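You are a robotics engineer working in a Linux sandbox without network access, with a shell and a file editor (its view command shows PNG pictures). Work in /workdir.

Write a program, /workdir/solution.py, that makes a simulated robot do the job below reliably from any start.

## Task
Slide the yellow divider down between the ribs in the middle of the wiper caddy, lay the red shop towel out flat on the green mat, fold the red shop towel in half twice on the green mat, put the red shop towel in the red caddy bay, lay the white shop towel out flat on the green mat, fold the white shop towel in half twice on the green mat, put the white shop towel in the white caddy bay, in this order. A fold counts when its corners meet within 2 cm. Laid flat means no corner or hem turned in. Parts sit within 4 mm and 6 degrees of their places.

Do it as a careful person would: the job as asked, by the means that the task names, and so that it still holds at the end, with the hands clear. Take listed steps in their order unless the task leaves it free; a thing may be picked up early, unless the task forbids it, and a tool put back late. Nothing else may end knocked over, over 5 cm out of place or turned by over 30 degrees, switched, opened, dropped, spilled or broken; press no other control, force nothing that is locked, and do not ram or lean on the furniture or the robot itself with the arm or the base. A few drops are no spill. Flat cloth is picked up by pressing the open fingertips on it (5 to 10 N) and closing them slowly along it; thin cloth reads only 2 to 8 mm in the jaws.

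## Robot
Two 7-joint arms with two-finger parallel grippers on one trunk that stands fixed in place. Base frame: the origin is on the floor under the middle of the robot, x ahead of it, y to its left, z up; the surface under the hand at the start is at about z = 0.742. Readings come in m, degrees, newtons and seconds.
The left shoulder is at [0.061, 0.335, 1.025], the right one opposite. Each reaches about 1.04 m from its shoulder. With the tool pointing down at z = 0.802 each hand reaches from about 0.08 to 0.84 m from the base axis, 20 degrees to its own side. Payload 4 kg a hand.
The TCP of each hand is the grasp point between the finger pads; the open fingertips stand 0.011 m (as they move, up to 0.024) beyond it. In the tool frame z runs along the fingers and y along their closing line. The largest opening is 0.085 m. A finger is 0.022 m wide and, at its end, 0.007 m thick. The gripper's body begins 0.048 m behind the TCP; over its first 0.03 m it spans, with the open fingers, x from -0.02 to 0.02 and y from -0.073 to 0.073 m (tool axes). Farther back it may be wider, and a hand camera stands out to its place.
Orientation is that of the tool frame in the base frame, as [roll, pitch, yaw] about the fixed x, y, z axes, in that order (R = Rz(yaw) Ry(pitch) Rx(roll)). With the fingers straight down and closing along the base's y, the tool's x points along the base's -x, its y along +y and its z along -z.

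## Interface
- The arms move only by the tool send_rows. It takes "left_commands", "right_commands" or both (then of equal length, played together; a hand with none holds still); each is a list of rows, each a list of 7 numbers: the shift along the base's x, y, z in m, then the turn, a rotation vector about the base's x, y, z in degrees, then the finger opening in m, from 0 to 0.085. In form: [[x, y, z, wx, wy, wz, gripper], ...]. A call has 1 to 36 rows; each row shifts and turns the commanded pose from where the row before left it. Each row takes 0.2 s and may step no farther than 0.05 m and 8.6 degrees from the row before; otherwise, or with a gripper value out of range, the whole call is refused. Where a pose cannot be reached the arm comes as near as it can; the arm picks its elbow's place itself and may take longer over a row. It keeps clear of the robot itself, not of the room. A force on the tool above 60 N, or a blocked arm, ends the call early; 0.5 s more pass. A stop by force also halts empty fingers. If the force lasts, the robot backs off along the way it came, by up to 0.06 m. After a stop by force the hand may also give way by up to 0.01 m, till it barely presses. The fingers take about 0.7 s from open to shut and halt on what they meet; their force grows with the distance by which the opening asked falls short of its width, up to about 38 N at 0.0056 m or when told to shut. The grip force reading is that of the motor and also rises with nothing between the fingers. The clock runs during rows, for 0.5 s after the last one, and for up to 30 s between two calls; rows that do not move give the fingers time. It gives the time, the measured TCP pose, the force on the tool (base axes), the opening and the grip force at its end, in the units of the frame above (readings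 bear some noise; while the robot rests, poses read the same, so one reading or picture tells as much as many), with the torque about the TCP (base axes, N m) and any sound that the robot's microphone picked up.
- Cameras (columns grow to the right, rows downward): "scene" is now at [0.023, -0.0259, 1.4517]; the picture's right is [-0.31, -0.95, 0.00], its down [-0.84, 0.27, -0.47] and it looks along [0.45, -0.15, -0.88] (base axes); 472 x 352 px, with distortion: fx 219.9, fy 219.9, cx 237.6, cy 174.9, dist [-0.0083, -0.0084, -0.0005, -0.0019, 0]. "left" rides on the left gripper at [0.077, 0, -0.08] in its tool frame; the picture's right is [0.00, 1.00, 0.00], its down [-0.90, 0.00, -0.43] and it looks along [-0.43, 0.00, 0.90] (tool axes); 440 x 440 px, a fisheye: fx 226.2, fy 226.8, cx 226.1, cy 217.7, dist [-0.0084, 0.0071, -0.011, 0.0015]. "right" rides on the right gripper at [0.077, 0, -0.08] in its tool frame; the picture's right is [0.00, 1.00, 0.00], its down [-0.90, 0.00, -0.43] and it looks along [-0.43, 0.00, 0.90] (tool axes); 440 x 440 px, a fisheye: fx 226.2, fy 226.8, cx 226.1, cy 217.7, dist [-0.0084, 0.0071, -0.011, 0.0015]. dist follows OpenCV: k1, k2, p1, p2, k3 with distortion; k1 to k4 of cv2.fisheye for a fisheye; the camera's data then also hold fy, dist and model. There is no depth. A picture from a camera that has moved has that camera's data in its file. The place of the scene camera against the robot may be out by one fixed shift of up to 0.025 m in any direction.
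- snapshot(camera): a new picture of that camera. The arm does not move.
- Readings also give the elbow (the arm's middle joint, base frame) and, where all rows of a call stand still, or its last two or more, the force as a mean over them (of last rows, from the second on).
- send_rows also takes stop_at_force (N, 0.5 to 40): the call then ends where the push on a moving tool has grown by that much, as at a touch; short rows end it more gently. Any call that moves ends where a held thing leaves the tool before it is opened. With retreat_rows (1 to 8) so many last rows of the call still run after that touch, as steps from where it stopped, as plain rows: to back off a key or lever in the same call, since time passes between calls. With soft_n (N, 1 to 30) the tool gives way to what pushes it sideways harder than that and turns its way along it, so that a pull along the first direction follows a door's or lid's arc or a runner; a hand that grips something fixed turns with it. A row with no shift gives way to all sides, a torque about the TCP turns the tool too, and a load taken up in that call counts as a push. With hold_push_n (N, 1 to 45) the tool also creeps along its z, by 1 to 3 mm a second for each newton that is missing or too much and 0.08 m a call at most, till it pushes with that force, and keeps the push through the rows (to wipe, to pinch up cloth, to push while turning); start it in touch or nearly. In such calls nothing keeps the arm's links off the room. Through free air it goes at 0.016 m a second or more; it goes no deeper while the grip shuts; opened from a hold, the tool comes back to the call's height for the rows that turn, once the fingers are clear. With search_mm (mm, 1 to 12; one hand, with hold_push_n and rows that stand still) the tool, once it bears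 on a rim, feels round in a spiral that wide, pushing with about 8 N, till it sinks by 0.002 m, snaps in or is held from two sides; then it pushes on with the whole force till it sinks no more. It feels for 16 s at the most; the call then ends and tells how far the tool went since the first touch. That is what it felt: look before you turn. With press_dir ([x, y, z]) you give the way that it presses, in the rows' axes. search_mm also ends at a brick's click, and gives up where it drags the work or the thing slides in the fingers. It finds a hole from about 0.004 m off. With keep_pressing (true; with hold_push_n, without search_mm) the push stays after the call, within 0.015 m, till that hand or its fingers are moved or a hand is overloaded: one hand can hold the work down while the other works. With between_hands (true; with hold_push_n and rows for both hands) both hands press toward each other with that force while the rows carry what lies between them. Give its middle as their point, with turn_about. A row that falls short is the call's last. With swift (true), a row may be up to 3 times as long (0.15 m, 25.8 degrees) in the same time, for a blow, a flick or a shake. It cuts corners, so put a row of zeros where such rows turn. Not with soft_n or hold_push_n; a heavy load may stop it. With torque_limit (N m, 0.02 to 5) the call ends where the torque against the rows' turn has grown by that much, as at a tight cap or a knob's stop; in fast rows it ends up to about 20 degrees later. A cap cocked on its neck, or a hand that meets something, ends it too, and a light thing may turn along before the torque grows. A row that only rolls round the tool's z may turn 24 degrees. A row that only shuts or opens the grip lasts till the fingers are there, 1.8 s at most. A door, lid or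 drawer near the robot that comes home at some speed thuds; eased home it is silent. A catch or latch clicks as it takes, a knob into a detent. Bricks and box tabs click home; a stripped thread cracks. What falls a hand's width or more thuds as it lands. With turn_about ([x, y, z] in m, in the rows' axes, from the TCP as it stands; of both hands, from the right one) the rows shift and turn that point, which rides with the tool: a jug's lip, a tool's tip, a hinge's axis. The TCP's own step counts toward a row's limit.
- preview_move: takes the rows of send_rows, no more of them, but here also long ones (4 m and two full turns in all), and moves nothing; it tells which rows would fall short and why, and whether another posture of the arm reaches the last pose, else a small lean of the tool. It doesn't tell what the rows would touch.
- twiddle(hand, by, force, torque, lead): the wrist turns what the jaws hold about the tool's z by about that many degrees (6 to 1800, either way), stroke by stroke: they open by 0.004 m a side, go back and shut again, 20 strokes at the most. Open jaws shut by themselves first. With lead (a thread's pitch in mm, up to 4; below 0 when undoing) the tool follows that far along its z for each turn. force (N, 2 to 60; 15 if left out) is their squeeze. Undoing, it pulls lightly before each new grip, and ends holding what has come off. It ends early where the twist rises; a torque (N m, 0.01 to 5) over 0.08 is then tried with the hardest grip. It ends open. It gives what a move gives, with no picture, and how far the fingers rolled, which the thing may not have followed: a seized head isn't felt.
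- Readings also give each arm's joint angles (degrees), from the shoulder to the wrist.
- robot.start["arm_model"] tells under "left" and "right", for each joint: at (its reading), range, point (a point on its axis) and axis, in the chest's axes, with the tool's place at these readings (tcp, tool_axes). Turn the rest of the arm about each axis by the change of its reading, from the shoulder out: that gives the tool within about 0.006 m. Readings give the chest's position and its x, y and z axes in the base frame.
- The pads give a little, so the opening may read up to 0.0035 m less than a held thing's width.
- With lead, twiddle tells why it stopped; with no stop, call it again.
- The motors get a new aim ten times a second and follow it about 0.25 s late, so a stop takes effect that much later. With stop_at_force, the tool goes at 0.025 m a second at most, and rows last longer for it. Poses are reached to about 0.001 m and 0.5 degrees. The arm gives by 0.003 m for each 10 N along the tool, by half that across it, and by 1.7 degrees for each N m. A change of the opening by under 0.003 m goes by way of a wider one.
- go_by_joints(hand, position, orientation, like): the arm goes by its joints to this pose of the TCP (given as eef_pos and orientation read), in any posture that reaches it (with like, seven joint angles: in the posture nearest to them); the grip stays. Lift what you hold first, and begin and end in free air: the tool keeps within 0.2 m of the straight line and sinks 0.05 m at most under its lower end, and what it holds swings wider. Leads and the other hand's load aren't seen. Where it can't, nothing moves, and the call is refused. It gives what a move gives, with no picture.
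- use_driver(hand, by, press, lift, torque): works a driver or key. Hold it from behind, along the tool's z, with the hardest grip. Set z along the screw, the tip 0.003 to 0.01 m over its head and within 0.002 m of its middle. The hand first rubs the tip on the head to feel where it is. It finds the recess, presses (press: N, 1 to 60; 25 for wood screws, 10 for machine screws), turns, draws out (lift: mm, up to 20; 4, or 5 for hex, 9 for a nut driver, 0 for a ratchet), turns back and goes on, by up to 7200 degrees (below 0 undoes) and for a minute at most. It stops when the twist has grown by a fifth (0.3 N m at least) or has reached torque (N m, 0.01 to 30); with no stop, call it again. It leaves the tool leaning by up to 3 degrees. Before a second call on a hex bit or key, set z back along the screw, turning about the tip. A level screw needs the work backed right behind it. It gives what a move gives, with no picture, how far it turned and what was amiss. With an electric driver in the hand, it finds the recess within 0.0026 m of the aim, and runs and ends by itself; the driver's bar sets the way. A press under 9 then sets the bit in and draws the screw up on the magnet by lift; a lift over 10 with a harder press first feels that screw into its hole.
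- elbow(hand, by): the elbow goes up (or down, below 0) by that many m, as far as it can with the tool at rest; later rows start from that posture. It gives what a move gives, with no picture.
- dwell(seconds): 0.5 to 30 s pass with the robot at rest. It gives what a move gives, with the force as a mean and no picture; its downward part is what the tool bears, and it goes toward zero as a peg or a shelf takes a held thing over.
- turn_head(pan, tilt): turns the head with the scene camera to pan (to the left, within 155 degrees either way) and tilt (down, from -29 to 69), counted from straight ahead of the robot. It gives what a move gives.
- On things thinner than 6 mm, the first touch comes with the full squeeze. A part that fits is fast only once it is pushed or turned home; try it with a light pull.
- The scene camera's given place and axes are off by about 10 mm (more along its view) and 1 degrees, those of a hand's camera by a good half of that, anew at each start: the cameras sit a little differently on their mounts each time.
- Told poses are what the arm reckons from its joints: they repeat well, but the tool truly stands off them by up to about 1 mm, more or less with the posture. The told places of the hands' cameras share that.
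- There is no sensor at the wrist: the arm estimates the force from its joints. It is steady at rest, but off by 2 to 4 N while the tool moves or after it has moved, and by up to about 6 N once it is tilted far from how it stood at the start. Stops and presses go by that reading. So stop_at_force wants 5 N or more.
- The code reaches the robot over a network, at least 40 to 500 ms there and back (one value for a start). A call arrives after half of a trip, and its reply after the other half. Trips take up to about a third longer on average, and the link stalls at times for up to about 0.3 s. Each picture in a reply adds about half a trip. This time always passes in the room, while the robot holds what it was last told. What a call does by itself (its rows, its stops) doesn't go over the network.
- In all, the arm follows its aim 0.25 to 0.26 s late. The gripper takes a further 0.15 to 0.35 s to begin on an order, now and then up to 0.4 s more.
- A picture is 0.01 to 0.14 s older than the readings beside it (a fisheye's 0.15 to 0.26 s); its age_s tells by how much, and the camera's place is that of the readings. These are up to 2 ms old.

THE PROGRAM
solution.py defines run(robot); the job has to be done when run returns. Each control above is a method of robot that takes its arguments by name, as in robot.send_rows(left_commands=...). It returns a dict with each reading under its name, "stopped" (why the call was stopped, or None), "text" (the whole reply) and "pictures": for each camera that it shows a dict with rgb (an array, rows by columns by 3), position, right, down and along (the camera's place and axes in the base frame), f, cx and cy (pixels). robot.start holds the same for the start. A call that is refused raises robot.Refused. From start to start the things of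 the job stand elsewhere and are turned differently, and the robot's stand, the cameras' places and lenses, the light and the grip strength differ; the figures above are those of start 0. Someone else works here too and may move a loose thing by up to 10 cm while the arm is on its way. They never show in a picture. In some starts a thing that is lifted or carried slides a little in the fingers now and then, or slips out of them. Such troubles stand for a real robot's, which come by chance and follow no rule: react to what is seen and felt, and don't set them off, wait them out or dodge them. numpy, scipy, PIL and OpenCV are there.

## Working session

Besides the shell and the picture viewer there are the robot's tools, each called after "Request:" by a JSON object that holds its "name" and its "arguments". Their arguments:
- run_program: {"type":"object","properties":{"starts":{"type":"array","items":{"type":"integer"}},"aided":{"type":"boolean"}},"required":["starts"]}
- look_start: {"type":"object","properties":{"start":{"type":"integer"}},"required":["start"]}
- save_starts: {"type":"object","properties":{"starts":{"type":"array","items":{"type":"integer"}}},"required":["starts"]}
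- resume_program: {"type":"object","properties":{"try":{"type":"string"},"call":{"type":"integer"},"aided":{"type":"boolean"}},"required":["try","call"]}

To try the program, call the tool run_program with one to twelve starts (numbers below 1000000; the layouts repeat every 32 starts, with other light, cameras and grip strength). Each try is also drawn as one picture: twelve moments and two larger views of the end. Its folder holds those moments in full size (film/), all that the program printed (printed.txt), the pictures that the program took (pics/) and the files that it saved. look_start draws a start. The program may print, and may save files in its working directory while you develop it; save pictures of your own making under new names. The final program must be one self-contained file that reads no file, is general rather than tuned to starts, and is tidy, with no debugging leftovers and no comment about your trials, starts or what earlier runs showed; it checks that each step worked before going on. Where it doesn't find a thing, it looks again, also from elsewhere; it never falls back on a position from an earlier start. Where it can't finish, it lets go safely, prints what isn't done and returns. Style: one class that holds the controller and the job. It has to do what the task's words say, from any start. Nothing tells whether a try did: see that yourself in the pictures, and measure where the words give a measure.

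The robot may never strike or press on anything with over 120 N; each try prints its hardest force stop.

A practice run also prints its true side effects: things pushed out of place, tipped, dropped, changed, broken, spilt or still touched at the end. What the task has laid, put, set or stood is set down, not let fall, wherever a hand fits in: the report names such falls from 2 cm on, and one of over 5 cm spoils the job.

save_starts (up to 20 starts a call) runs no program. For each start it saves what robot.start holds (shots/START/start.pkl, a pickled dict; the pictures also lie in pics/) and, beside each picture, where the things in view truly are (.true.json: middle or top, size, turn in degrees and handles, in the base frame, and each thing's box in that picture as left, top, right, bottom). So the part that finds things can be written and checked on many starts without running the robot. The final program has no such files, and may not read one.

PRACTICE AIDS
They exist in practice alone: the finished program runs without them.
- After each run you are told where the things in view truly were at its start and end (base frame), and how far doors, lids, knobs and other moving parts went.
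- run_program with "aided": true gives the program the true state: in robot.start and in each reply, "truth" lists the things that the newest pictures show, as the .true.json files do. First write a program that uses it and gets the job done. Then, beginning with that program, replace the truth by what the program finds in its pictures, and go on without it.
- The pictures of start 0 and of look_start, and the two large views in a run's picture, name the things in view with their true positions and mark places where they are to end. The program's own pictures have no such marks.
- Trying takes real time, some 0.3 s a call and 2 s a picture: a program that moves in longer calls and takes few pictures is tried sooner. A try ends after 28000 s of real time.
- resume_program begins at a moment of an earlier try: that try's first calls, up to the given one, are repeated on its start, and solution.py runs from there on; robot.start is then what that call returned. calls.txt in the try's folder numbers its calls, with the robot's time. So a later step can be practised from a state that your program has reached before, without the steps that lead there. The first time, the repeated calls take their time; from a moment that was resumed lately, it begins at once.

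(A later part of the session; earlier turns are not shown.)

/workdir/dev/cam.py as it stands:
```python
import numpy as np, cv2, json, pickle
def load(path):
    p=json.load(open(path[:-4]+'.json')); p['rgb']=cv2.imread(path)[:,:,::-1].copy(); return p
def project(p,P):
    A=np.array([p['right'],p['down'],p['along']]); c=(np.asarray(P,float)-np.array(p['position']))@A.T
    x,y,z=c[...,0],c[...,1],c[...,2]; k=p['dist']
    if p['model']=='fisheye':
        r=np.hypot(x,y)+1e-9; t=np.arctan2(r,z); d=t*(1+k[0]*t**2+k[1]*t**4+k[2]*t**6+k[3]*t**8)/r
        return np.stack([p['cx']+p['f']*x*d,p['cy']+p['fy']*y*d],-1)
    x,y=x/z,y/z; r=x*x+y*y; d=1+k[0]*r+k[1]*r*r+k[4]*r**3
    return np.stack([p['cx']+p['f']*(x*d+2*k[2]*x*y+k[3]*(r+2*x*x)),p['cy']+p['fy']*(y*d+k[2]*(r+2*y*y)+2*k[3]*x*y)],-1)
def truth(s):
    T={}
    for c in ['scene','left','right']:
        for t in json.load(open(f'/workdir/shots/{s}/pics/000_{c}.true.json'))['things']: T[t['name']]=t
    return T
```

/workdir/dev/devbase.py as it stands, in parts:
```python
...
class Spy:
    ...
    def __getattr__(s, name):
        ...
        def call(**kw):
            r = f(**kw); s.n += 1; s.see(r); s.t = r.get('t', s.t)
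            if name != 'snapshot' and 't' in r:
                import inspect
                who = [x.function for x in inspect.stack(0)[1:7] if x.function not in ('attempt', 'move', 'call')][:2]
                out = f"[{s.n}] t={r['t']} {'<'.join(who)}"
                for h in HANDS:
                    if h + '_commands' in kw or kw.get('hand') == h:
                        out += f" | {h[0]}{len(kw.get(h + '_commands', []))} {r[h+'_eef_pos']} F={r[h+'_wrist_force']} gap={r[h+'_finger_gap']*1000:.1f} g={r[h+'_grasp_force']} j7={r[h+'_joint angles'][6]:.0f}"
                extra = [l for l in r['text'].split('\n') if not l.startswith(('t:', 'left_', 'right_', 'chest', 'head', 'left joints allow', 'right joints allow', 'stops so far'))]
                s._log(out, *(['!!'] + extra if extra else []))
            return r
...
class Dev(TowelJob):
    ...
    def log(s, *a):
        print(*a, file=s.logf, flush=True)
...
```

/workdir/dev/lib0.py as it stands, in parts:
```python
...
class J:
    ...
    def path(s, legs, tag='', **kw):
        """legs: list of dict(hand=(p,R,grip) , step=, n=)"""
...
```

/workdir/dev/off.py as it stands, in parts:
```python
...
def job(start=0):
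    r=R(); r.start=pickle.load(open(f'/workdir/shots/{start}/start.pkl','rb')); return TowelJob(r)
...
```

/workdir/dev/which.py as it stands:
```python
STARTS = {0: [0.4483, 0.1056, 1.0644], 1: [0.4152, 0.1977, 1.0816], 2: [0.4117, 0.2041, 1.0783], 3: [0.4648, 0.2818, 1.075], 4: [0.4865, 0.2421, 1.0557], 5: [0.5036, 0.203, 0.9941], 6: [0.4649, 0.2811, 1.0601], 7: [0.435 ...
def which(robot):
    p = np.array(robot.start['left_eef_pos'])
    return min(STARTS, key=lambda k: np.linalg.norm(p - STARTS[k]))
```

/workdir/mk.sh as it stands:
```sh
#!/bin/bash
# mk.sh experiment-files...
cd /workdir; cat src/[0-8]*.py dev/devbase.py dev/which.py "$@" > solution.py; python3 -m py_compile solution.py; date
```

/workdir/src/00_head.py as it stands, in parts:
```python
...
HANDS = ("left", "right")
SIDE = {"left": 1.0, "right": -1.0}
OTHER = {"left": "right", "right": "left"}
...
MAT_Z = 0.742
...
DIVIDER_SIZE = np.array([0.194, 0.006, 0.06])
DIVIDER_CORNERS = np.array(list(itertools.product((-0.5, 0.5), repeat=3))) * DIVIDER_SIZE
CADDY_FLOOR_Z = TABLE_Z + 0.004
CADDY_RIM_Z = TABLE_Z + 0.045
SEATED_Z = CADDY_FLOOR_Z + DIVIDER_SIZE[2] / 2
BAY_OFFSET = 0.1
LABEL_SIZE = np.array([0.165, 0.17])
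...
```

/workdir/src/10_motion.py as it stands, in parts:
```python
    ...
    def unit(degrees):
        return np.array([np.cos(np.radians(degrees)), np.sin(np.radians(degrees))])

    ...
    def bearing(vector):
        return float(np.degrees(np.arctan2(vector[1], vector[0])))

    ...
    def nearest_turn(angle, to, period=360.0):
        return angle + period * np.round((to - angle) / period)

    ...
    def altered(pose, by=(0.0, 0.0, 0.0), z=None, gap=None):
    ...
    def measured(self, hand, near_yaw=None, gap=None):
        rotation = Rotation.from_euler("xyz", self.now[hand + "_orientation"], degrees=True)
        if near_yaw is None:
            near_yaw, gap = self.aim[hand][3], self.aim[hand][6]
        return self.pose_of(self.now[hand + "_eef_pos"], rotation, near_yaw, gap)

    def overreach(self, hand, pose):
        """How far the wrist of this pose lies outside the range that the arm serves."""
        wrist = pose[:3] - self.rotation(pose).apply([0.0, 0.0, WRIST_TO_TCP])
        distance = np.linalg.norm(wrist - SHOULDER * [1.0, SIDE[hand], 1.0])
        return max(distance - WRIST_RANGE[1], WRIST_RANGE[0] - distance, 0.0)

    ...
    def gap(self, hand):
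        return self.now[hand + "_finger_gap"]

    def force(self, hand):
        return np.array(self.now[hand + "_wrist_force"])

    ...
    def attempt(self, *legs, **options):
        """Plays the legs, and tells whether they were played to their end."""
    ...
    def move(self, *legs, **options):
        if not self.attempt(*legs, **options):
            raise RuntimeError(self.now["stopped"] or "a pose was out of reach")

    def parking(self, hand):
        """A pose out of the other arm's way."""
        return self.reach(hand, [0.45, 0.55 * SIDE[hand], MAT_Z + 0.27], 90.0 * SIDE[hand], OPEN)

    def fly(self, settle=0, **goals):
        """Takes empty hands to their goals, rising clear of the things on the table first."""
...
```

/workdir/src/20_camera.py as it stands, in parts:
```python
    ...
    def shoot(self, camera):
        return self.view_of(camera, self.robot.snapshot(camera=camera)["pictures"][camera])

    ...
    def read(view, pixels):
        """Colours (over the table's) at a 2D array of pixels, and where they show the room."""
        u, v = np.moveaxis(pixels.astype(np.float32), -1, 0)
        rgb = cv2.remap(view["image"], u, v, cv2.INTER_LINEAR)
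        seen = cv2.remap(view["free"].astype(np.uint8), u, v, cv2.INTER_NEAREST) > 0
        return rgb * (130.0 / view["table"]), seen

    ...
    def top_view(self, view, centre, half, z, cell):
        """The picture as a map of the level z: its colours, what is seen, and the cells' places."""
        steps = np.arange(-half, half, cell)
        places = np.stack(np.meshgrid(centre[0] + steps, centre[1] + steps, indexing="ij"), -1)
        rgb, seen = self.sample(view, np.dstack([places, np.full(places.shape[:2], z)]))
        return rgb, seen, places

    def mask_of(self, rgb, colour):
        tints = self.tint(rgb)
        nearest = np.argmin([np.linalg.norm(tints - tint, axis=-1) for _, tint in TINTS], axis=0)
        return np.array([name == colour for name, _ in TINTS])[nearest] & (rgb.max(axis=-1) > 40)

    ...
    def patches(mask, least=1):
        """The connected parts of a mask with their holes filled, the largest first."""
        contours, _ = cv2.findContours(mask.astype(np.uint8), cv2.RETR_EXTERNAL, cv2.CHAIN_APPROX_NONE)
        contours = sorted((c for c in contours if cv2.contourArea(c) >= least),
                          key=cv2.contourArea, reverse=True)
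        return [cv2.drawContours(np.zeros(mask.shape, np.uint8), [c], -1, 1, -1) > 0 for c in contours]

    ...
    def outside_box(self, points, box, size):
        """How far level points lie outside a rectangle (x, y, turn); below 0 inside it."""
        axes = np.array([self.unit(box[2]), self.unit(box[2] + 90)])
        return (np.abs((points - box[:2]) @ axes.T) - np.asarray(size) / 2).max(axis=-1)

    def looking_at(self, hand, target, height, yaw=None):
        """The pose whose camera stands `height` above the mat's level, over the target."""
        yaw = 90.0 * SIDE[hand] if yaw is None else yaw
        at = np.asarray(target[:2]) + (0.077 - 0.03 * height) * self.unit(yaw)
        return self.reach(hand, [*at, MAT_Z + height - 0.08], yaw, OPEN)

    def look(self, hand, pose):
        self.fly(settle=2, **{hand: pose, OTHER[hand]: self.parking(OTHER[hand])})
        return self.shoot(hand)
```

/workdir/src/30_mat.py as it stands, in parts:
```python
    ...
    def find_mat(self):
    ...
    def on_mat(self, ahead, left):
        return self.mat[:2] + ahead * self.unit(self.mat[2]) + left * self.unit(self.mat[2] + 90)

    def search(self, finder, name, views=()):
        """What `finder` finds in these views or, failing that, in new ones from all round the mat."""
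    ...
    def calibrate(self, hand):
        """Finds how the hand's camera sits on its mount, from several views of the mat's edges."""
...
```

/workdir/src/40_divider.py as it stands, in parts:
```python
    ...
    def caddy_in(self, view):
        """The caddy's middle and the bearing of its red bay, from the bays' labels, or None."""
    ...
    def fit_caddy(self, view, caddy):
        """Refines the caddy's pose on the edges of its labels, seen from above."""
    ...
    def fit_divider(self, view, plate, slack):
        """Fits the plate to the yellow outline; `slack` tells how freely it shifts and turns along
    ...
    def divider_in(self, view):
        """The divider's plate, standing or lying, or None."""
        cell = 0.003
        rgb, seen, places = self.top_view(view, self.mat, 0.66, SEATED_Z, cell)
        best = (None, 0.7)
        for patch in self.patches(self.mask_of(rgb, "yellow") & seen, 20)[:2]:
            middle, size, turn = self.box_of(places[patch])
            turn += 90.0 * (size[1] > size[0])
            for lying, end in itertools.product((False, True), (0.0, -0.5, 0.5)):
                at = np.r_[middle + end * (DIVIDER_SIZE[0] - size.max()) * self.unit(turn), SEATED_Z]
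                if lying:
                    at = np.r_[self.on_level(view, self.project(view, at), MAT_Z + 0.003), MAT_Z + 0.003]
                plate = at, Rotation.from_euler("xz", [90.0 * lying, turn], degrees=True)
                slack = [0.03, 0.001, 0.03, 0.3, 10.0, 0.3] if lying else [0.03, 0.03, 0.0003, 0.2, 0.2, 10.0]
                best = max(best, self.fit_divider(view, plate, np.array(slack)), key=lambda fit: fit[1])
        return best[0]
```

View /workdir/pics/m.png

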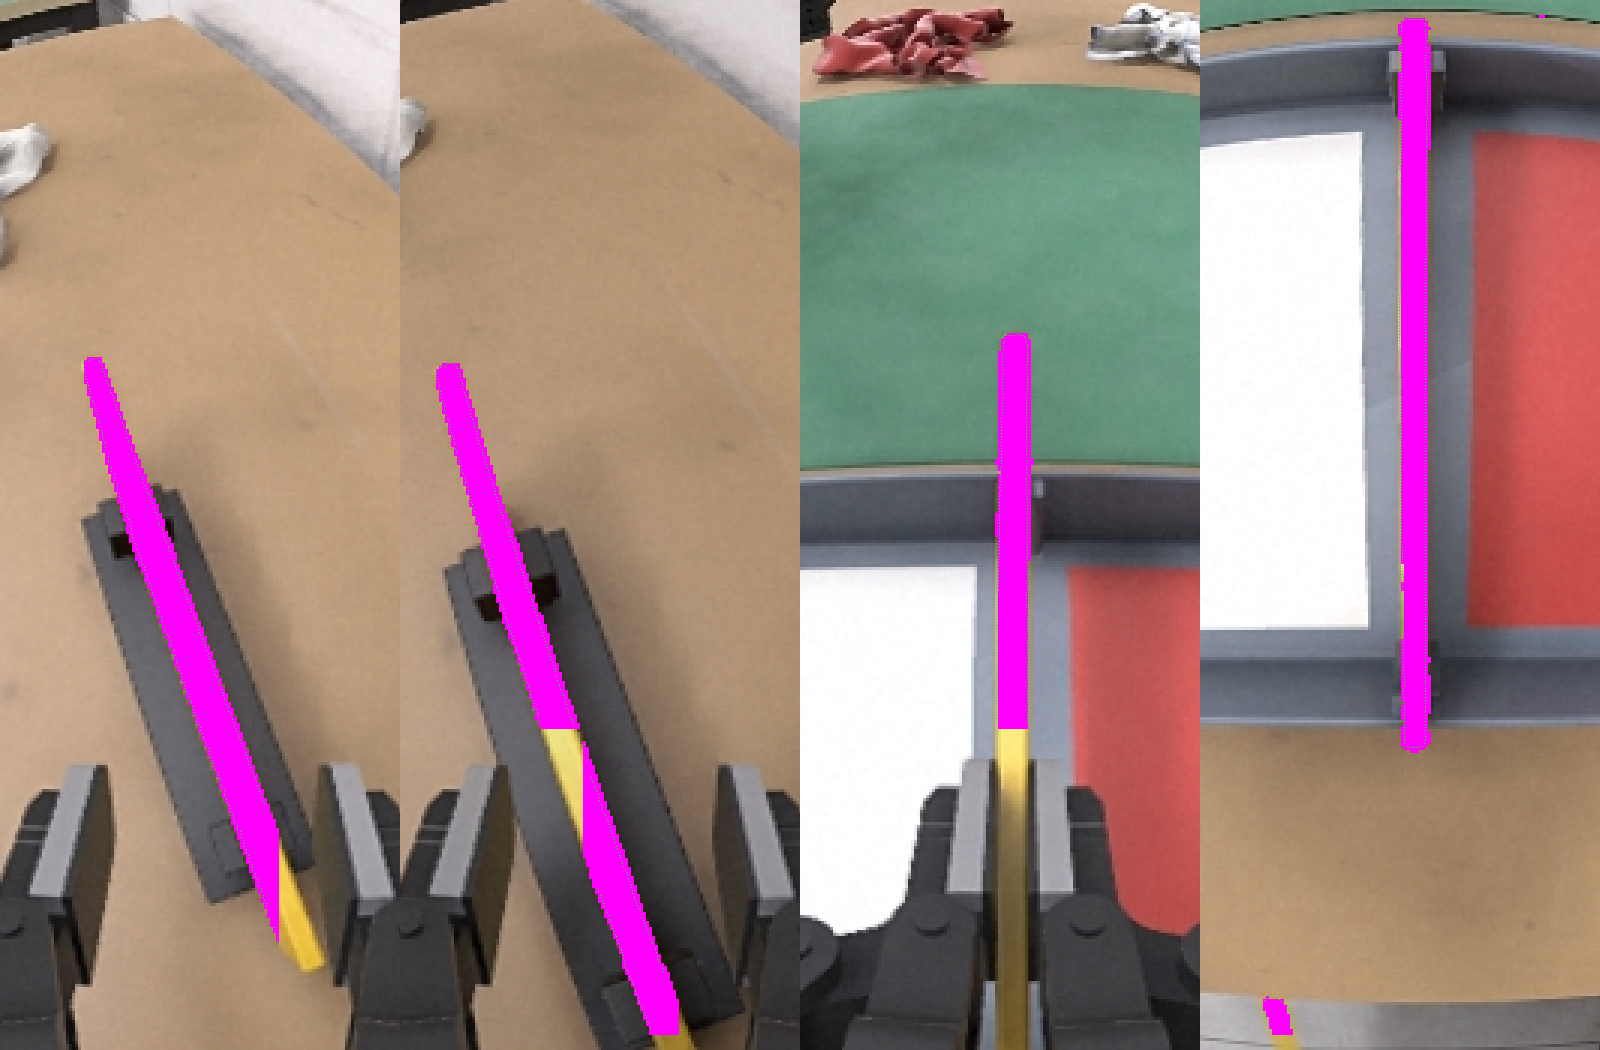

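```bash
cd /workdir && cat > src/41_divider.py <<'E'

    # ------------------------------------------------------------------ fitting the divider

    def look_down_on(self, place, height, finder, name):
        """Looks from above at a thing thought to be there, following it if it is elsewhere."""
        for _ in range(3):
            hand = "right" if place[1] < self.mat[1] + 0.15 else "left"
            view = self.look(hand, self.looking_at(hand, place, height))
            found = self.search(finder, name, [view])
            seen_at = np.hstack(found[:1] if isinstance(found, tuple) else found)[:2]
            if np.linalg.norm(seen_at - place[:2]) < 0.035:
                break
            place = seen_at
        return view, found

    def locate_caddy(self):
        rough = self.search(self.caddy_in, "caddy", self.survey[::-1]) if self.caddy is None else self.caddy
        self.caddy = self.fit_caddy(*self.look_down_on(rough, 0.24, self.caddy_in, "caddy"))

    def locate_divider(self):
        rough = self.search(self.divider_in, "divider", self.survey[::-1])
        return self.look_down_on(rough[0], 0.25, self.divider_in, "divider")[1]

    def holding(self, middle, yaw, tilt, offset, gap=0.0):
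        """The pose that holds a standing divider, leaning along it and off its middle by so much."""
        height = middle[2] + DIVIDER_SIZE[2] / 2 - 0.009 + 0.00022 * tilt
        return np.r_[middle[:2] + offset * self.unit(yaw), height, yaw, tilt * self.unit(yaw), gap]

    def choose_hold(self, plate):
        """The hand, yaw, tilt and offset that reach both the divider and its slot. Where it is out
        of reach head on, the jaws come at it a little askew and its loose rest turns along."""
        slot = np.r_[self.caddy[:2], SEATED_Z]
        choices = []
        for hand, way, tilt, offset, askew in itertools.product(
                HANDS, (90, 230), (0, 15, 30, 40, 47, 54), (0.0, 0.02, 0.035, 0.05), range(-24, 25, 3)):
            yaw = self.nearest_turn(self.bearing(plate[1].as_matrix()[:, 0]), way * SIDE[hand], 180) + askew
            final = self.nearest_turn(self.caddy[2] + 90, yaw, 180)
            beyond = max(self.overreach(hand, self.holding(plate[0], yaw, tilt, offset)),
                         self.overreach(hand, self.holding(slot, final, tilt, offset)))
            cost = 4000 * max(beyond - 0.006, 0.0) + 300 * beyond + abs(askew) + 0.1 * tilt + 100 * offset
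            cost += 2 * (hand == "left") + 3 * (abs(yaw) > 180) + 100 * (abs(final) > 285)
            choices.append((cost, hand, yaw, tilt, offset))
        return min(choices)[1:]

    def grip(self, hand, pose):
        """Shuts the jaws on the divider with their full force."""
        for _ in range(3):
            self.attempt({hand: self.altered(pose, gap=0.0), "rows": 3})
            if 0.003 < self.gap(hand) < 0.0075 and self.now[hand + "_grasp_force"] > 15:
                return
            self.attempt({hand: self.altered(pose, gap=0.016), "rows": 2})
        raise RuntimeError("the jaws did not close on the divider")

    def pick_divider(self, plate):
        """Takes the standing divider and lifts it; gives the hand and the tilt and offset of its hold."""
        for _ in range(4):
            hand, yaw, tilt, offset = self.choose_hold(plate)
            pose = self.holding(plate[0], yaw, tilt, offset, gap=0.045)
            over = self.altered(pose, by=np.r_[-0.012 * self.unit(self.bearing(pose[:2])), 0.045])
            self.fly(settle=2, **{hand: over, OTHER[hand]: self.parking(OTHER[hand])})
            seen, share = self.fit_divider(self.shoot(hand), plate, STANDING)
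            if share > 0.7 and np.linalg.norm(seen[0] - plate[0]) < 0.008:
                break
            plate = self.locate_divider()
        else:
            raise RuntimeError("the divider was not where it had been seen")
        pose = self.holding(seen[0], yaw, tilt, offset, gap=0.045)
        self.move({hand: self.altered(pose, by=[0.0, 0.0, 0.03]), "step": 0.015})
        self.move({hand: pose, "step": 0.005}, stop_at_force=15)
        self.move({hand: self.altered(pose, gap=0.014), "rows": 2, "ramp": True})
        self.grip(hand, pose)
        self.move({hand: self.altered(self.aim[hand], by=[0.0, 0.0, 0.056]), "step": 0.012})
        return hand, tilt, offset

    def held_plate(self, hand, view, tilt, offset):
        """The divider as the camera of the holding hand sees it, and how far along it has slid."""
        pose = self.measured(hand)
        middle = pose[:3] - self.holding(np.zeros(3), pose[3], tilt, offset)[:3]
        turn = Rotation.from_euler("z", pose[3], degrees=True)
        fits = [self.fit_divider(view, (middle + turn.apply([slid, 0.0, 0.0]), turn), HELD)
                for slid in (0.0, 0.012, 0.03)]
        plate, share = max(fits, key=lambda fit: fit[1])
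        if share < 0.5 or self.gap(hand) < 0.003:
            raise RuntimeError("the divider is not in the hand")
        return plate, (plate[0] - middle) @ turn.apply([1.0, 0.0, 0.0])

    def level_divider(self, hand, tilt, offset):
        """Stands the divider on the mat between the loosened jaws and takes a new, square hold."""
        middle = np.r_[self.on_mat(0.0, 0.05 * SIDE[hand]), MAT_Z + DIVIDER_SIZE[2] / 2]
        pose = self.holding(middle, self.aim[hand][3], tilt, offset)
        high = max(self.aim[hand][2], pose[2] + 0.075)
        self.move({hand: self.altered(self.aim[hand], z=high), "step": 0.02},
                  {hand: self.altered(pose, z=high), "step": 0.03})
        self.attempt({hand: self.altered(pose, by=[0.0, 0.0, -0.012]), "step": 0.005}, stop_at_force=10)
        self.attempt({hand: self.altered(self.aim[hand], gap=0.012), "rows": 4})
        self.attempt({hand: self.altered(pose, gap=0.012), "step": 0.005})
        self.grip(hand, pose)
        self.move({hand: self.altered(self.aim[hand], by=[0.0, 0.0, 0.054]), "step": 0.02})

    def line_up(self, hand, tilt, offset, slid, nudge):
        """Hovers with the divider over its slot, corrected by sight. False if it slid in the jaws."""
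        yaw = self.nearest_turn(self.caddy[2] + 90, self.aim[hand][3], 180)
        middle = np.r_[self.caddy[:2] - slid * self.unit(yaw), SEATED_Z + 0.048]
        pose = self.holding(middle, yaw, tilt, offset)
        self.move({hand: self.altered(pose, by=[0.0, 0.0, 0.008]), "step": 0.03})
        for _ in range(4):
            self.move({hand: pose, "step": 0.01}, {"rows": 2})
            view = self.shoot(hand)
            plate, now_slid = self.held_plate(hand, view, tilt, offset)
            if abs(now_slid - slid) > 0.0015:
                return False
            rough = self.caddy_in(view)
            if rough is not None and self.label_share(view, self.caddy) < 0.9:
                self.caddy = rough
            self.caddy = self.fit_caddy(view, self.caddy)
            shift = self.caddy[:2] + nudge * self.unit(self.caddy[2]) - plate[0][:2]
            turn = self.nearest_turn(self.caddy[2] + 90 - self.bearing(plate[1].as_matrix()[:, 0]), 0.0, 180)
            middle[:2] += shift
            yaw += turn
            pose = self.holding(middle, yaw, tilt, offset)
            if np.linalg.norm(shift) < 0.0025 and abs(turn) < 1.0:
                self.move({hand: pose})
                return True
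        raise RuntimeError("the divider could not be lined up with its slot")

    def label_share(self, view, caddy):
        """The share of the red label's place that looks red."""
        rgb, seen, places = self.top_view(view, caddy, 0.25, CADDY_FLOOR_Z, 0.004)
        label = np.r_[caddy[:2] + BAY_OFFSET * self.unit(caddy[2]), caddy[2]]
        area = (self.outside_box(places, label, LABEL_SIZE) < 0) & seen
        red = np.any(self.patches(self.mask_of(rgb, "red") & seen) or [~area], axis=0)
        return red[area].sum() / max(area.sum(), 1)

    def slide_in(self, hand, tilt, offset, slid):
        """Lowers the divider between the ribs; backs out again if it catches on them."""
        hover = self.aim[hand].copy()
        if self.attempt({hand: self.altered(hover, by=[0.0, 0.0, -0.02]), "step": 0.002}, stop_at_force=8):
            if abs(self.held_plate(hand, self.shoot(hand), tilt, offset)[1] - slid) < 0.0015:
                self.attempt({hand: self.altered(hover, by=[0.0, 0.0, -0.052]), "step": 0.004}, stop_at_force=12)
                if self.aim[hand][2] < hover[2] - 0.045:
                    return True
        self.move({hand: self.altered(self.aim[hand], z=hover[2] + 0.008), "step": 0.008})
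        return False

    def divider_is_seated(self):
        view = self.look("right", self.looking_at("right", self.caddy, 0.27))
        self.caddy = self.fit_caddy(view, self.caddy)
        home = np.r_[self.caddy[:2], SEATED_Z], Rotation.from_euler("z", self.caddy[2] + 90, degrees=True)
        plate, share = self.fit_divider(view, home, np.array([0.003, 0.005, 0.005, 0.2, 3.0, 2.0]))
        shift = np.abs(home[1].inv().apply(plate[0] - home[0]))
        turn = np.degrees((home[1].inv() * plate[1]).magnitude())
        return share > 0.7 and (shift < [0.004, 0.003, 0.004]).all() and turn < 3.0

    def insert_divider(self):
        self.locate_caddy()
        hand, tilt, offset = self.pick_divider(self.locate_divider())
        slid = self.held_plate(hand, self.shoot(hand), tilt, offset)[1]
        square = abs(slid) < 0.003
        for nudge in (0.0, 0.0, 0.0007, -0.0007, 0.0014, -0.0014, 0.0):
            if not square:
                self.level_divider(hand, tilt, offset)
                slid = self.held_plate(hand, self.shoot(hand), tilt, offset)[1]
            square = self.line_up(hand, tilt, offset, slid, nudge)
            if square and self.slide_in(hand, tilt, offset, slid):
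                break
        else:
            raise RuntimeError("the divider did not go between the ribs")
        self.attempt({hand: self.altered(self.aim[hand], gap=0.04), "rows": 3})
        if not self.divider_is_seated():
            raise RuntimeError("the divider does not sit in its place")
E
python3 - <<'E'
s=open('/workdir/src/00_head.py').read()
s=s.replace("CADDY_FLOOR_Z =","""# How freely a fit shifts (m) and turns (degrees) the divider on its length, thickness and height.
STANDING = np.array([0.03, 0.03, 0.0003, 0.2, 0.2, 10.0])
LYING = np.array([0.03, 0.001, 0.03, 0.3, 10.0, 0.3])
HELD = np.array([0.02, 0.003, 0.0001, 0.1, 0.05, 1.0])
CADDY_FLOOR_Z =""")
open('/workdir/src/00_head.py','w').write(s)
s=open('/workdir/src/40_divider.py').read()
s=s.replace("""                slack = [0.03, 0.001, 0.03, 0.3, 10.0, 0.3] if lying else [0.03, 0.03, 0.0003, 0.2, 0.2, 10.0]
                best = max(best, self.fit_divider(view, plate, np.array(slack)), key=lambda fit: fit[1])
""","""                best = max(best, self.fit_divider(view, plate, LYING if lying else STANDING), key=lambda fit: fit[1])
""")
open('/workdir/src/40_divider.py','w').write(s)
E
cat > /tmp/a.py <<'E'
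import sys; sys.path.insert(0,'/workdir/dev')
from off import *
from cam import truth
import time
for s in range(32):
    T=truth(s); j=job(s)
    if 'yellow divider' not in T or 'green mat' not in T: print(s,'none'); continue
    d=T['yellow divider']; j.caddy=np.r_[np.array(T['green mat']['top'][:2])+[0.037,-0.335],0]
    t=time.time(); print(s,d['centre'],d['yaw'],j.caddy,j.choose_hold((np.array(d['centre']),Rotation.from_euler('z',d['yaw'],degrees=True))),round(time.time()-t,1))
E
python3 /tmp/a.py
```

```text
0 [0.709, -0.208, 0.774] -84.0 [ 0.52  -0.475  0.   ] ('right', np.float64(-84.0), 0, 0.0) 0.1
1 [0.764, -0.128, 0.774] -91.0 [ 0.52  -0.425  0.   ] ('right', np.float64(-91.0), 15, 0.0) 0.1
2 [0.848, -0.038, 0.774] -89.0 [ 0.62  -0.375  0.   ] ('right', np.float64(-107.00000000000001), 54, 0.0) 0.1
3 [0.84, -0.081, 0.774] -69.0 [ 0.62  -0.375  0.   ] ('left', np.float64(111.0), 54, 0.02) 0.2
4 [0.815, 0.009, 0.774] -98.0 [ 0.62  -0.375  0.   ] ('right', np.float64(-101.00000000000001), 54, 0.0) 0.1
5 [0.79, -0.019, 0.774] -86.0 [ 0.57  -0.375  0.   ] ('left', np.float64(94.0), 54, 0.0) 0.2
6 [0.821, -0.046, 0.774] -90.0 [ 0.619 -0.325  0.   ] ('right', np.float64(-101.99999999999999), 47, 0.0) 0.2
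7 [0.864, -0.214, 0.774] -97.0 [ 0.62  -0.425  0.   ] ('right', np.float64(-112.0), 54, 0.0) 0.2
8 [0.854, -0.209, 0.774] -92.0 [ 0.62  -0.525  0.   ] ('right', np.float64(-110.0), 54, 0.0) 0.1
9 [0.777, -0.09, 0.774] -87.0 [ 0.57  -0.375  0.   ] ('right', np.float64(-90.0), 40, 0.0) 0.2
10 [0.802, -0.153, 0.774] -82.0 [ 0.57  -0.425  0.   ] ('left', np.float64(101.0), 54, 0.035) 0.1
11 [0.867, -0.152, 0.774] -57.0 [ 0.62  -0.425  0.   ] ('left', np.float64(123.0), 54, 0.05) 0.1
12 [0.815, -0.106, 0.774] -83.0 [ 0.62  -0.375  0.   ] ('left', np.float64(103.0), 54, 0.02) 0.2
13 [0.758, -0.046, 0.774] -86.0 [ 0.57  -0.375  0.   ] ('right', np.float64(-86.0), 40, 0.0) 0.1
14 [0.775, 0.025, 0.774] -104.0 [ 0.57  -0.325  0.   ] ('right', np.float64(-104.0), 30, 0.0) 0.2
15 [0.788, -0.224, 0.774] -115.0 [ 0.57  -0.475  0.   ] ('right', np.float64(-115.0), 15, 0.0) 0.1
16 [0.784, -0.115, 0.774] -108.0 [ 0.57  -0.375  0.   ] ('right', np.float64(-108.0), 15, 0.0) 0.1
17 [0.729, -0.026, 0.774] -102.0 [ 0.52  -0.375  0.   ] ('right', np.float64(-102.0), 15, 0.0) 0.1
18 [0.799, -0.27, 0.774] -96.0 [ 0.57  -0.525  0.   ] ('right', np.float64(-102.00000000000001), 30, 0.0) 0.1
19 [0.758, -0.024, 0.774] -97.0 [ 0.57  -0.375  0.   ] ('right', np.float64(-97.0), 30, 0.0) 0.2
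20 [0.835, -0.032, 0.774] -62.0 [ 0.62  -0.375  0.   ] ('left', np.float64(118.0), 54, 0.02) 0.1
21 [0.859, -0.176, 0.774] -70.0 [ 0.62  -0.425  0.   ] ('left', np.float64(113.0), 54, 0.05) 0.1
22 [0.761, -0.142, 0.774] -76.0 [ 0.52  -0.375  0.   ] ('left', np.float64(104.0), 40, 0.0) 0.1
23 [0.757, -0.262, 0.774] -88.0 [ 0.52  -0.525  0.   ] ('right', np.float64(-88.0), 0, 0.0) 0.2
24 [0.853, -0.141, 0.774] -116.0 [ 0.62  -0.375  0.   ] ('right', np.float64(-116.00000000000001), 40, 0.0) 0.1
25 [0.827, -0.153, 0.774] -106.0 [ 0.62  -0.375  0.   ] ('right', np.float64(-106.0), 40, 0.0) 0.1
26 [0.836, -0.125, 0.774] -118.0 [ 0.62  -0.375  0.   ] ('right', np.float64(-118.00000000000001), 30, 0.0) 0.1
27 [0.758, -0.175, 0.774] -97.0 [ 0.52  -0.475  0.   ] ('right', np.float64(-97.0), 0, 0.0) 0.1
28 [0.81, -0.13, 0.774] -80.0 [ 0.62  -0.425  0.   ] ('left', np.float64(100.0), 54, 0.05) 0.2
29 [0.865, -0.166, 0.774] -126.0 [ 0.62  -0.425  0.   ] ('right', np.float64(-126.0), 30, 0.0) 0.1
30 [0.862, -0.088, 0.774] -101.0 [ 0.619 -0.325  0.   ] ('right', np.float64(-110.0), 54, 0.0) 0.1
31 [0.813, -0.097, 0.774] -121.0 [ 0.57  -0.375  0.   ] ('right', np.float64(-121.0), 30, 0.0) 0.1
```

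```bash
cd /workdir && cat >> dev/devbase.py <<'E'


def trace(*names):
    for name in names:
        def make(name):
            base = getattr(TowelJob, name)
            def wrapped(s, *a, **k):
                r = base(s, *a, **k)
                def short(x):
                    if isinstance(x, Rotation): return str(np.round(x.as_euler('xyz', degrees=True), 2))
                    if isinstance(x, (tuple, list)): return '(' + ', '.join(short(y) for y in x) + ')'
                    if isinstance(x, dict): return '{..}'
                    if isinstance(x, np.ndarray) and x.size > 24: return f'<{x.shape}>'
                    if isinstance(x, float): return f'{x:.4f}'
                    return str(x).replace('\n', '')
                s.log(f'   >> {name}{short(a)} = {short(r)}')
                return r
            return wrapped
        setattr(Dev, name, make(name))
E
cat > dev/e7.py <<'E'


trace('choose_hold', 'held_plate', 'fit_caddy', 'line_up', 'slide_in', 'divider_is_seated', 'locate_divider', 'level_divider')
def run(robot):
    j = Dev(robot)
    try:
        j.find_mat()
        for h in ('left', 'right'):
            j.calibrate(h); j.log('cal', h, j.mount_error[h], j.mat)
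        j.insert_divider()
        j.log('DONE')
    except Exception:
        j.log(traceback.format_exc())
E
./mk.sh dev/e7.py
```

```text
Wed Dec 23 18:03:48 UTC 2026
```

Request:
{"name": "run_program", "arguments": {"starts": [0,2,3,7,8,11,21,22], "aided": true}}

```text
start 0: the program ran to its end; ended at 62 s after 38 calls; force stops 0; side effects: none; picture: runs/011_start0/film.png
truly, at the start (base frame, m): yellow divider middle [0.709, -0.208, 0.774], turned -84.0 degrees; red shop towel middle [0.43, 0.181, 0.754], its own corners [[0.352, 0.239, 0.746], [0.381, 0.156, 0.766], [0.532, 0.128, 0.741], [0.481, 0.27, 0.741]], 28% lying open; green mat top [0.483, -0.14, 0.742], turned -90.0 degrees; red caddy bay top [0.62, -0.475, 0.744], turned -90.0 degrees; white shop towel middle [0.657, 0.178, 0.751], its own corners [[0.567, 0.087, 0.741], [0.718, 0.078, 0.741], [0.767, 0.245, 0.741], [0.629, 0.257, 0.759]], 33% lying open; white caddy bay top [0.42, -0.475, 0.744], turned -90.0 degrees; wiper caddy middle [0.52, -0.475, 0.762], turned -90.0 degrees; divider rest middle [0.709, -0.208, 0.751], turned -84.0 degrees
truly, at the end (base frame, m): yellow divider middle [0.52, -0.475, 0.774], turned -90.0 degrees; red shop towel middle [0.43, 0.181, 0.754], its own corners [[0.352, 0.239, 0.746], [0.381, 0.156, 0.766], [0.532, 0.128, 0.741], [0.481, 0.27, 0.741]], 28% lying open; green mat top [0.483, -0.14, 0.742], turned -90.0 degrees; red caddy bay top [0.62, -0.475, 0.744], turned -90.0 degrees; white shop towel middle [0.657, 0.178, 0.751], its own corners [[0.567, 0.087, 0.741], [0.718, 0.078, 0.741], [0.767, 0.245, 0.741], [0.629, 0.257, 0.759]], 33% lying open; white caddy bay top [0.42, -0.475, 0.744], turned -90.0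 degrees; wiper caddy middle [0.52, -0.475, 0.762], turned -90.0 degrees; divider rest middle [0.71, -0.208, 0.751], turned -84.0 degrees

start 2: the program ran to its end; ended at 49 s after 31 calls; force stops 0; side effects: caddy divider is still touched; picture: runs/011_start2/film.png
truly, at the start (base frame, m): yellow divider middle [0.848, -0.038, 0.774], turned -89.0 degrees; red shop towel middle [0.525, 0.362, 0.754], its own corners [[0.45, 0.425, 0.747], [0.475, 0.34, 0.766], [0.622, 0.301, 0.741], [0.58, 0.447, 0.741]], 27% lying open; green mat top [0.583, -0.04, 0.742], turned -90.0 degrees; red caddy bay top [0.72, -0.375, 0.744], turned -90.0 degrees; white shop towel middle [0.758, 0.326, 0.751], its own corners [[0.697, 0.214, 0.742], [0.844, 0.247, 0.741], [0.828, 0.402, 0.74], [0.708, 0.394, 0.759]], 33% lying open; white caddy bay top [0.52, -0.375, 0.744], turned -90.0 degrees; wiper caddy middle [0.62, -0.375, 0.762], turned -90.0 degrees
truly, at the end (base frame, m): yellow divider middle [0.622, -0.374, 0.822], turned -90.0 degrees; red shop towel middle [0.525, 0.362, 0.754], its own corners [[0.45, 0.425, 0.747], [0.475, 0.34, 0.766], [0.622, 0.301, 0.741], [0.58, 0.447, 0.741]], 27% lying open; green mat top [0.583, -0.04, 0.742], turned -90.0 degrees; red caddy bay top [0.72, -0.375, 0.744], turned -90.0 degrees; white shop towel middle [0.758, 0.326, 0.751], its own corners [[0.697, 0.214, 0.742], [0.844, 0.247, 0.741], [0.828, 0.402, 0.74], [0.708, 0.394, 0.759]], 33% lying open; white caddy bay top [0.52, -0.375, 0.744], turned -90.0 degrees; wiper caddy middle [0.62, -0.375, 0.762], turned -90.0 degrees; divider rest middle [0.849, -0.037, 0.751], turned -107.0 degrees

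start 3: the program ran to its end; ended at 3 s after 1 calls; force stops 0; side effects: none; picture: runs/011_start3/film.png
truly, at the start (base frame, m): yellow divider middle [0.84, -0.081, 0.774], turned -69.0 degrees; red shop towel middle [0.538, 0.328, 0.754], its own corners [[0.468, 0.396, 0.746], [0.486, 0.31, 0.767], [0.632, 0.263, 0.741], [0.599, 0.41, 0.741]], 27% lying open; green mat top [0.583, -0.04, 0.742], turned -90.0 degrees; red caddy bay top [0.72, -0.375, 0.744], turned -90.0 degrees; white shop towel middle [0.779, 0.315, 0.751], its own corners [[0.72, 0.202, 0.741], [0.866, 0.238, 0.741], [0.857, 0.402, 0.741], [0.728, 0.383, 0.76]], 33% lying open; white caddy bay top [0.52, -0.375, 0.744], turned -90.0 degrees; wiper caddy middle [0.62, -0.375, 0.762], turned -90.0 degrees
truly, at the end (base frame, m): yellow divider middle [0.84, -0.081, 0.774], turned -69.0 degrees; red shop towel middle [0.538, 0.328, 0.754], its own corners [[0.468, 0.396, 0.746], [0.486, 0.31, 0.767], [0.632, 0.263, 0.741], [0.599, 0.41, 0.741]], 27% lying open; green mat top [0.583, -0.04, 0.742], turned -90.0 degrees; red caddy bay top [0.72, -0.375, 0.744], turned -90.0 degrees; white shop towel middle [0.779, 0.315, 0.751], its own corners [[0.72, 0.202, 0.741], [0.866, 0.238, 0.741], [0.857, 0.402, 0.741], [0.728, 0.383, 0.76]], 33% lying open; white caddy bay top [0.52, -0.375, 0.744], turned -90.0 degrees; wiper caddy middle [0.62, -0.375, 0.762], turned -90.0 degrees; divider rest middle [0.84, -0.081, 0.751], turned -69.0 degrees

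start 7: the program ran to its end; ended at 74 s after 33 calls; force stops 0; side effects: caddy divider is still touched; picture: runs/011_start7/film.png
truly, at the start (base frame, m): yellow divider middle [0.864, -0.214, 0.774], turned -97.0 degrees; red shop towel middle [0.503, 0.275, 0.754], its own corners [[0.449, 0.359, 0.749], [0.448, 0.271, 0.767], [0.577, 0.189, 0.741], [0.581, 0.339, 0.741]], 27% lying open; green mat top [0.583, -0.09, 0.742], turned -90.0 degrees; red caddy bay top [0.72, -0.425, 0.744], turned -90.0 degrees; white shop towel middle [0.78, 0.276, 0.751], its own corners [[0.687, 0.188, 0.741], [0.837, 0.175, 0.741], [0.879, 0.331, 0.741], [0.754, 0.355, 0.759]], 33% lying open; white caddy bay top [0.52, -0.425, 0.744], turned -90.0 degrees; wiper caddy middle [0.62, -0.425, 0.762], turned -90.0 degrees
truly, at the end (base frame, m): yellow divider middle [0.621, -0.423, 0.816], turned -90.0 degrees; red shop towel middle [0.503, 0.275, 0.754], its own corners [[0.449, 0.359, 0.749], [0.448, 0.271, 0.767], [0.577, 0.189, 0.741], [0.581, 0.339, 0.741]], 27% lying open; green mat top [0.583, -0.09, 0.742], turned -90.0 degrees; red caddy bay top [0.72, -0.425, 0.744], turned -90.0 degrees; white shop towel middle [0.78, 0.276, 0.751], its own corners [[0.687, 0.188, 0.741], [0.837, 0.175, 0.741], [0.879, 0.331, 0.741], [0.754, 0.355, 0.759]], 33% lying open; white caddy bay top [0.52, -0.425, 0.744], turned -90.0 degrees; wiper caddy middle [0.62, -0.425, 0.762], turned -90.0 degrees; divider rest middle [0.864, -0.214, 0.751], turned -113.0 degrees

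start 8: the program ran to its end; ended at 53 s after 31 calls; force stops 0; side effects: caddy divider is still touched; picture: runs/011_start8/film.png
truly, at the start (base frame, m): yellow divider middle [0.854, -0.209, 0.774], turned -92.0 degrees; red shop towel middle [0.518, 0.114, 0.754], its own corners [[0.467, 0.198, 0.747], [0.463, 0.11, 0.767], [0.59, 0.025, 0.741], [0.598, 0.176, 0.741]], 28% lying open; green mat top [0.583, -0.19, 0.742], turned -90.0 degrees; red caddy bay top [0.72, -0.525, 0.744], turned -90.0 degrees; white shop towel middle [0.782, 0.15, 0.751], its own corners [[0.675, 0.08, 0.741], [0.819, 0.039, 0.741], [0.889, 0.185, 0.741], [0.771, 0.233, 0.76]], 33% lying open; white caddy bay top [0.52, -0.525, 0.744], turned -90.0 degrees; wiper caddy middle [0.62, -0.525, 0.762], turned -90.0 degrees; divider rest middle [0.854, -0.209, 0.751], turned -92.0 degrees
truly, at the end (base frame, m): yellow divider middle [0.62, -0.524, 0.821], turned -90.0 degrees; red shop towel middle [0.518, 0.114, 0.754], its own corners [[0.467, 0.198, 0.747], [0.463, 0.11, 0.767], [0.59, 0.025, 0.741], [0.598, 0.176, 0.741]], 28% lying open; green mat top [0.583, -0.19, 0.742], turned -90.0 degrees; red caddy bay top [0.72, -0.525, 0.744], turned -90.0 degrees; white shop towel middle [0.782, 0.15, 0.751], its own corners [[0.675, 0.08, 0.741], [0.819, 0.039, 0.741], [0.889, 0.185, 0.741], [0.771, 0.233, 0.76]], 33% lying open; white caddy bay top [0.52, -0.525, 0.744], turned -90.0 degrees; wiper caddy middle [0.62, -0.525, 0.762], turned -90.0 degrees; divider rest middle [0.854, -0.209, 0.751], turned -110.0 degrees

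start 11: the program ran to its end; ended at 91 s after 47 calls; force stops 0; side effects: none; picture: runs/011_start11/film.png
truly, at the start (base frame, m): yellow divider middle [0.867, -0.152, 0.774], turned -57.0 degrees; red shop towel middle [0.486, 0.267, 0.754], its own corners [[0.411, 0.331, 0.747], [0.436, 0.245, 0.767], [0.584, 0.208, 0.741], [0.542, 0.351, 0.741]], 27% lying open; green mat top [0.583, -0.09, 0.742], turned -90.0 degrees; red caddy bay top [0.72, -0.425, 0.744], turned -90.0 degrees; white shop towel middle [0.759, 0.287, 0.751], its own corners [[0.678, 0.188, 0.741], [0.827, 0.192, 0.741], [0.852, 0.354, 0.741], [0.724, 0.364, 0.76]], 33% lying open; white caddy bay top [0.52, -0.425, 0.744], turned -90.0 degrees
truly, at the end (base frame, m): yellow divider middle [0.62, -0.424, 0.774], turned -90.0 degrees; red shop towel middle [0.486, 0.267, 0.754], its own corners [[0.411, 0.331, 0.747], [0.436, 0.245, 0.767], [0.584, 0.208, 0.741], [0.542, 0.351, 0.741]], 27% lying open; green mat top [0.583, -0.09, 0.742], turned -90.0 degrees; red caddy bay top [0.72, -0.425, 0.744], turned -90.0 degrees; white shop towel middle [0.759, 0.287, 0.751], its own corners [[0.678, 0.188, 0.741], [0.827, 0.192, 0.741], [0.852, 0.354, 0.741], [0.724, 0.364, 0.76]], 33% lying open; white caddy bay top [0.52, -0.425, 0.744], turned -90.0 degrees; wiper caddy middle [0.62, -0.425, 0.762], turned -90.0 degrees

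start 21: the program ran to its end; ended at 55 s after 27 calls; force stops 0; side effects: none; picture: runs/011_start21/film.png
truly, at the start (base frame, m): yellow divider middle [0.859, -0.176, 0.774], turned -70.0 degrees; red shop towel middle [0.545, 0.285, 0.754], its own corners [[0.467, 0.346, 0.747], [0.496, 0.262, 0.766], [0.645, 0.229, 0.741], [0.597, 0.372, 0.741]], 27% lying open; green mat top [0.583, -0.09, 0.742], turned -90.0 degrees; red caddy bay top [0.72, -0.425, 0.744], turned -90.0 degrees; white shop towel middle [0.793, 0.301, 0.751], its own corners [[0.719, 0.197, 0.741], [0.869, 0.212, 0.741], [0.881, 0.373, 0.741], [0.754, 0.377, 0.758]], 33% lying open; white caddy bay top [0.52, -0.425, 0.744], turned -90.0 degrees; wiper caddy middle [0.62, -0.425, 0.762], turned -90.0 degrees
truly, at the end (base frame, m): yellow divider middle [0.858, -0.176, 0.774], turned -67.0 degrees; red shop towel middle [0.545, 0.285, 0.754], its own corners [[0.467, 0.346, 0.747], [0.496, 0.262, 0.766], [0.645, 0.229, 0.741], [0.597, 0.372, 0.741]], 27% lying open; green mat top [0.583, -0.09, 0.742], turned -90.0 degrees; red caddy bay top [0.72, -0.425, 0.744], turned -90.0 degrees; white shop towel middle [0.793, 0.301, 0.751], its own corners [[0.719, 0.197, 0.741], [0.869, 0.212, 0.741], [0.881, 0.373, 0.741], [0.754, 0.377, 0.758]], 33% lying open; white caddy bay top [0.52, -0.425, 0.744], turned -90.0 degrees; divider rest middle [0.858, -0.176, 0.751], turned -67.0 degrees; wiper caddy middle [0.62, -0.425, 0.762], turned -90.0 degrees

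start 22: the program ran to its end; ended at 75 s after 38 calls; force stops 0; side effects: none; picture: runs/011_start22/film.png
truly, at the start (base frame, m): yellow divider middle [0.761, -0.142, 0.774], turned -76.0 degrees; red shop towel middle [0.42, 0.328, 0.754], its own corners [[0.362, 0.408, 0.748], [0.365, 0.32, 0.767], [0.499, 0.246, 0.741], [0.496, 0.395, 0.741]], 27% lying open; green mat top [0.483, -0.04, 0.742], turned -90.0 degrees; red caddy bay top [0.62, -0.375, 0.744], turned -90.0 degrees; white shop towel middle [0.683, 0.33, 0.751], its own corners [[0.642, 0.209, 0.741], [0.78, 0.265, 0.741], [0.752, 0.429, 0.741], [0.624, 0.389, 0.76]], 33% lying open; white caddy bay top [0.42, -0.375, 0.744], turned -90.0 degrees; wiper caddy middle [0.52, -0.375, 0.762], turned -90.0 degrees; divider rest middle [0.761, -0.142, 0.751], turned -76.0 degrees
truly, at the end (base frame, m): yellow divider middle [0.52, -0.374, 0.774], turned -90.0 degrees; red shop towel middle [0.42, 0.328, 0.754], its own corners [[0.362, 0.408, 0.748], [0.365, 0.32, 0.767], [0.499, 0.246, 0.741], [0.496, 0.395, 0.741]], 27% lying open; green mat top [0.483, -0.04, 0.742], turned -90.0 degrees; red caddy bay top [0.62, -0.375, 0.744], turned -90.0 degrees; white shop towel middle [0.683, 0.33, 0.751], its own corners [[0.642, 0.209, 0.741], [0.78, 0.265, 0.741], [0.752, 0.429, 0.741], [0.624, 0.389, 0.76]], 33% lying open; white caddy bay top [0.42, -0.375, 0.744], turned -90.0 degrees; wiper caddy middle [0.52, -0.375, 0.762], turned -90.0 degrees; divider rest middle [0.761, -0.142, 0.751], turned -76.0 degrees
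```

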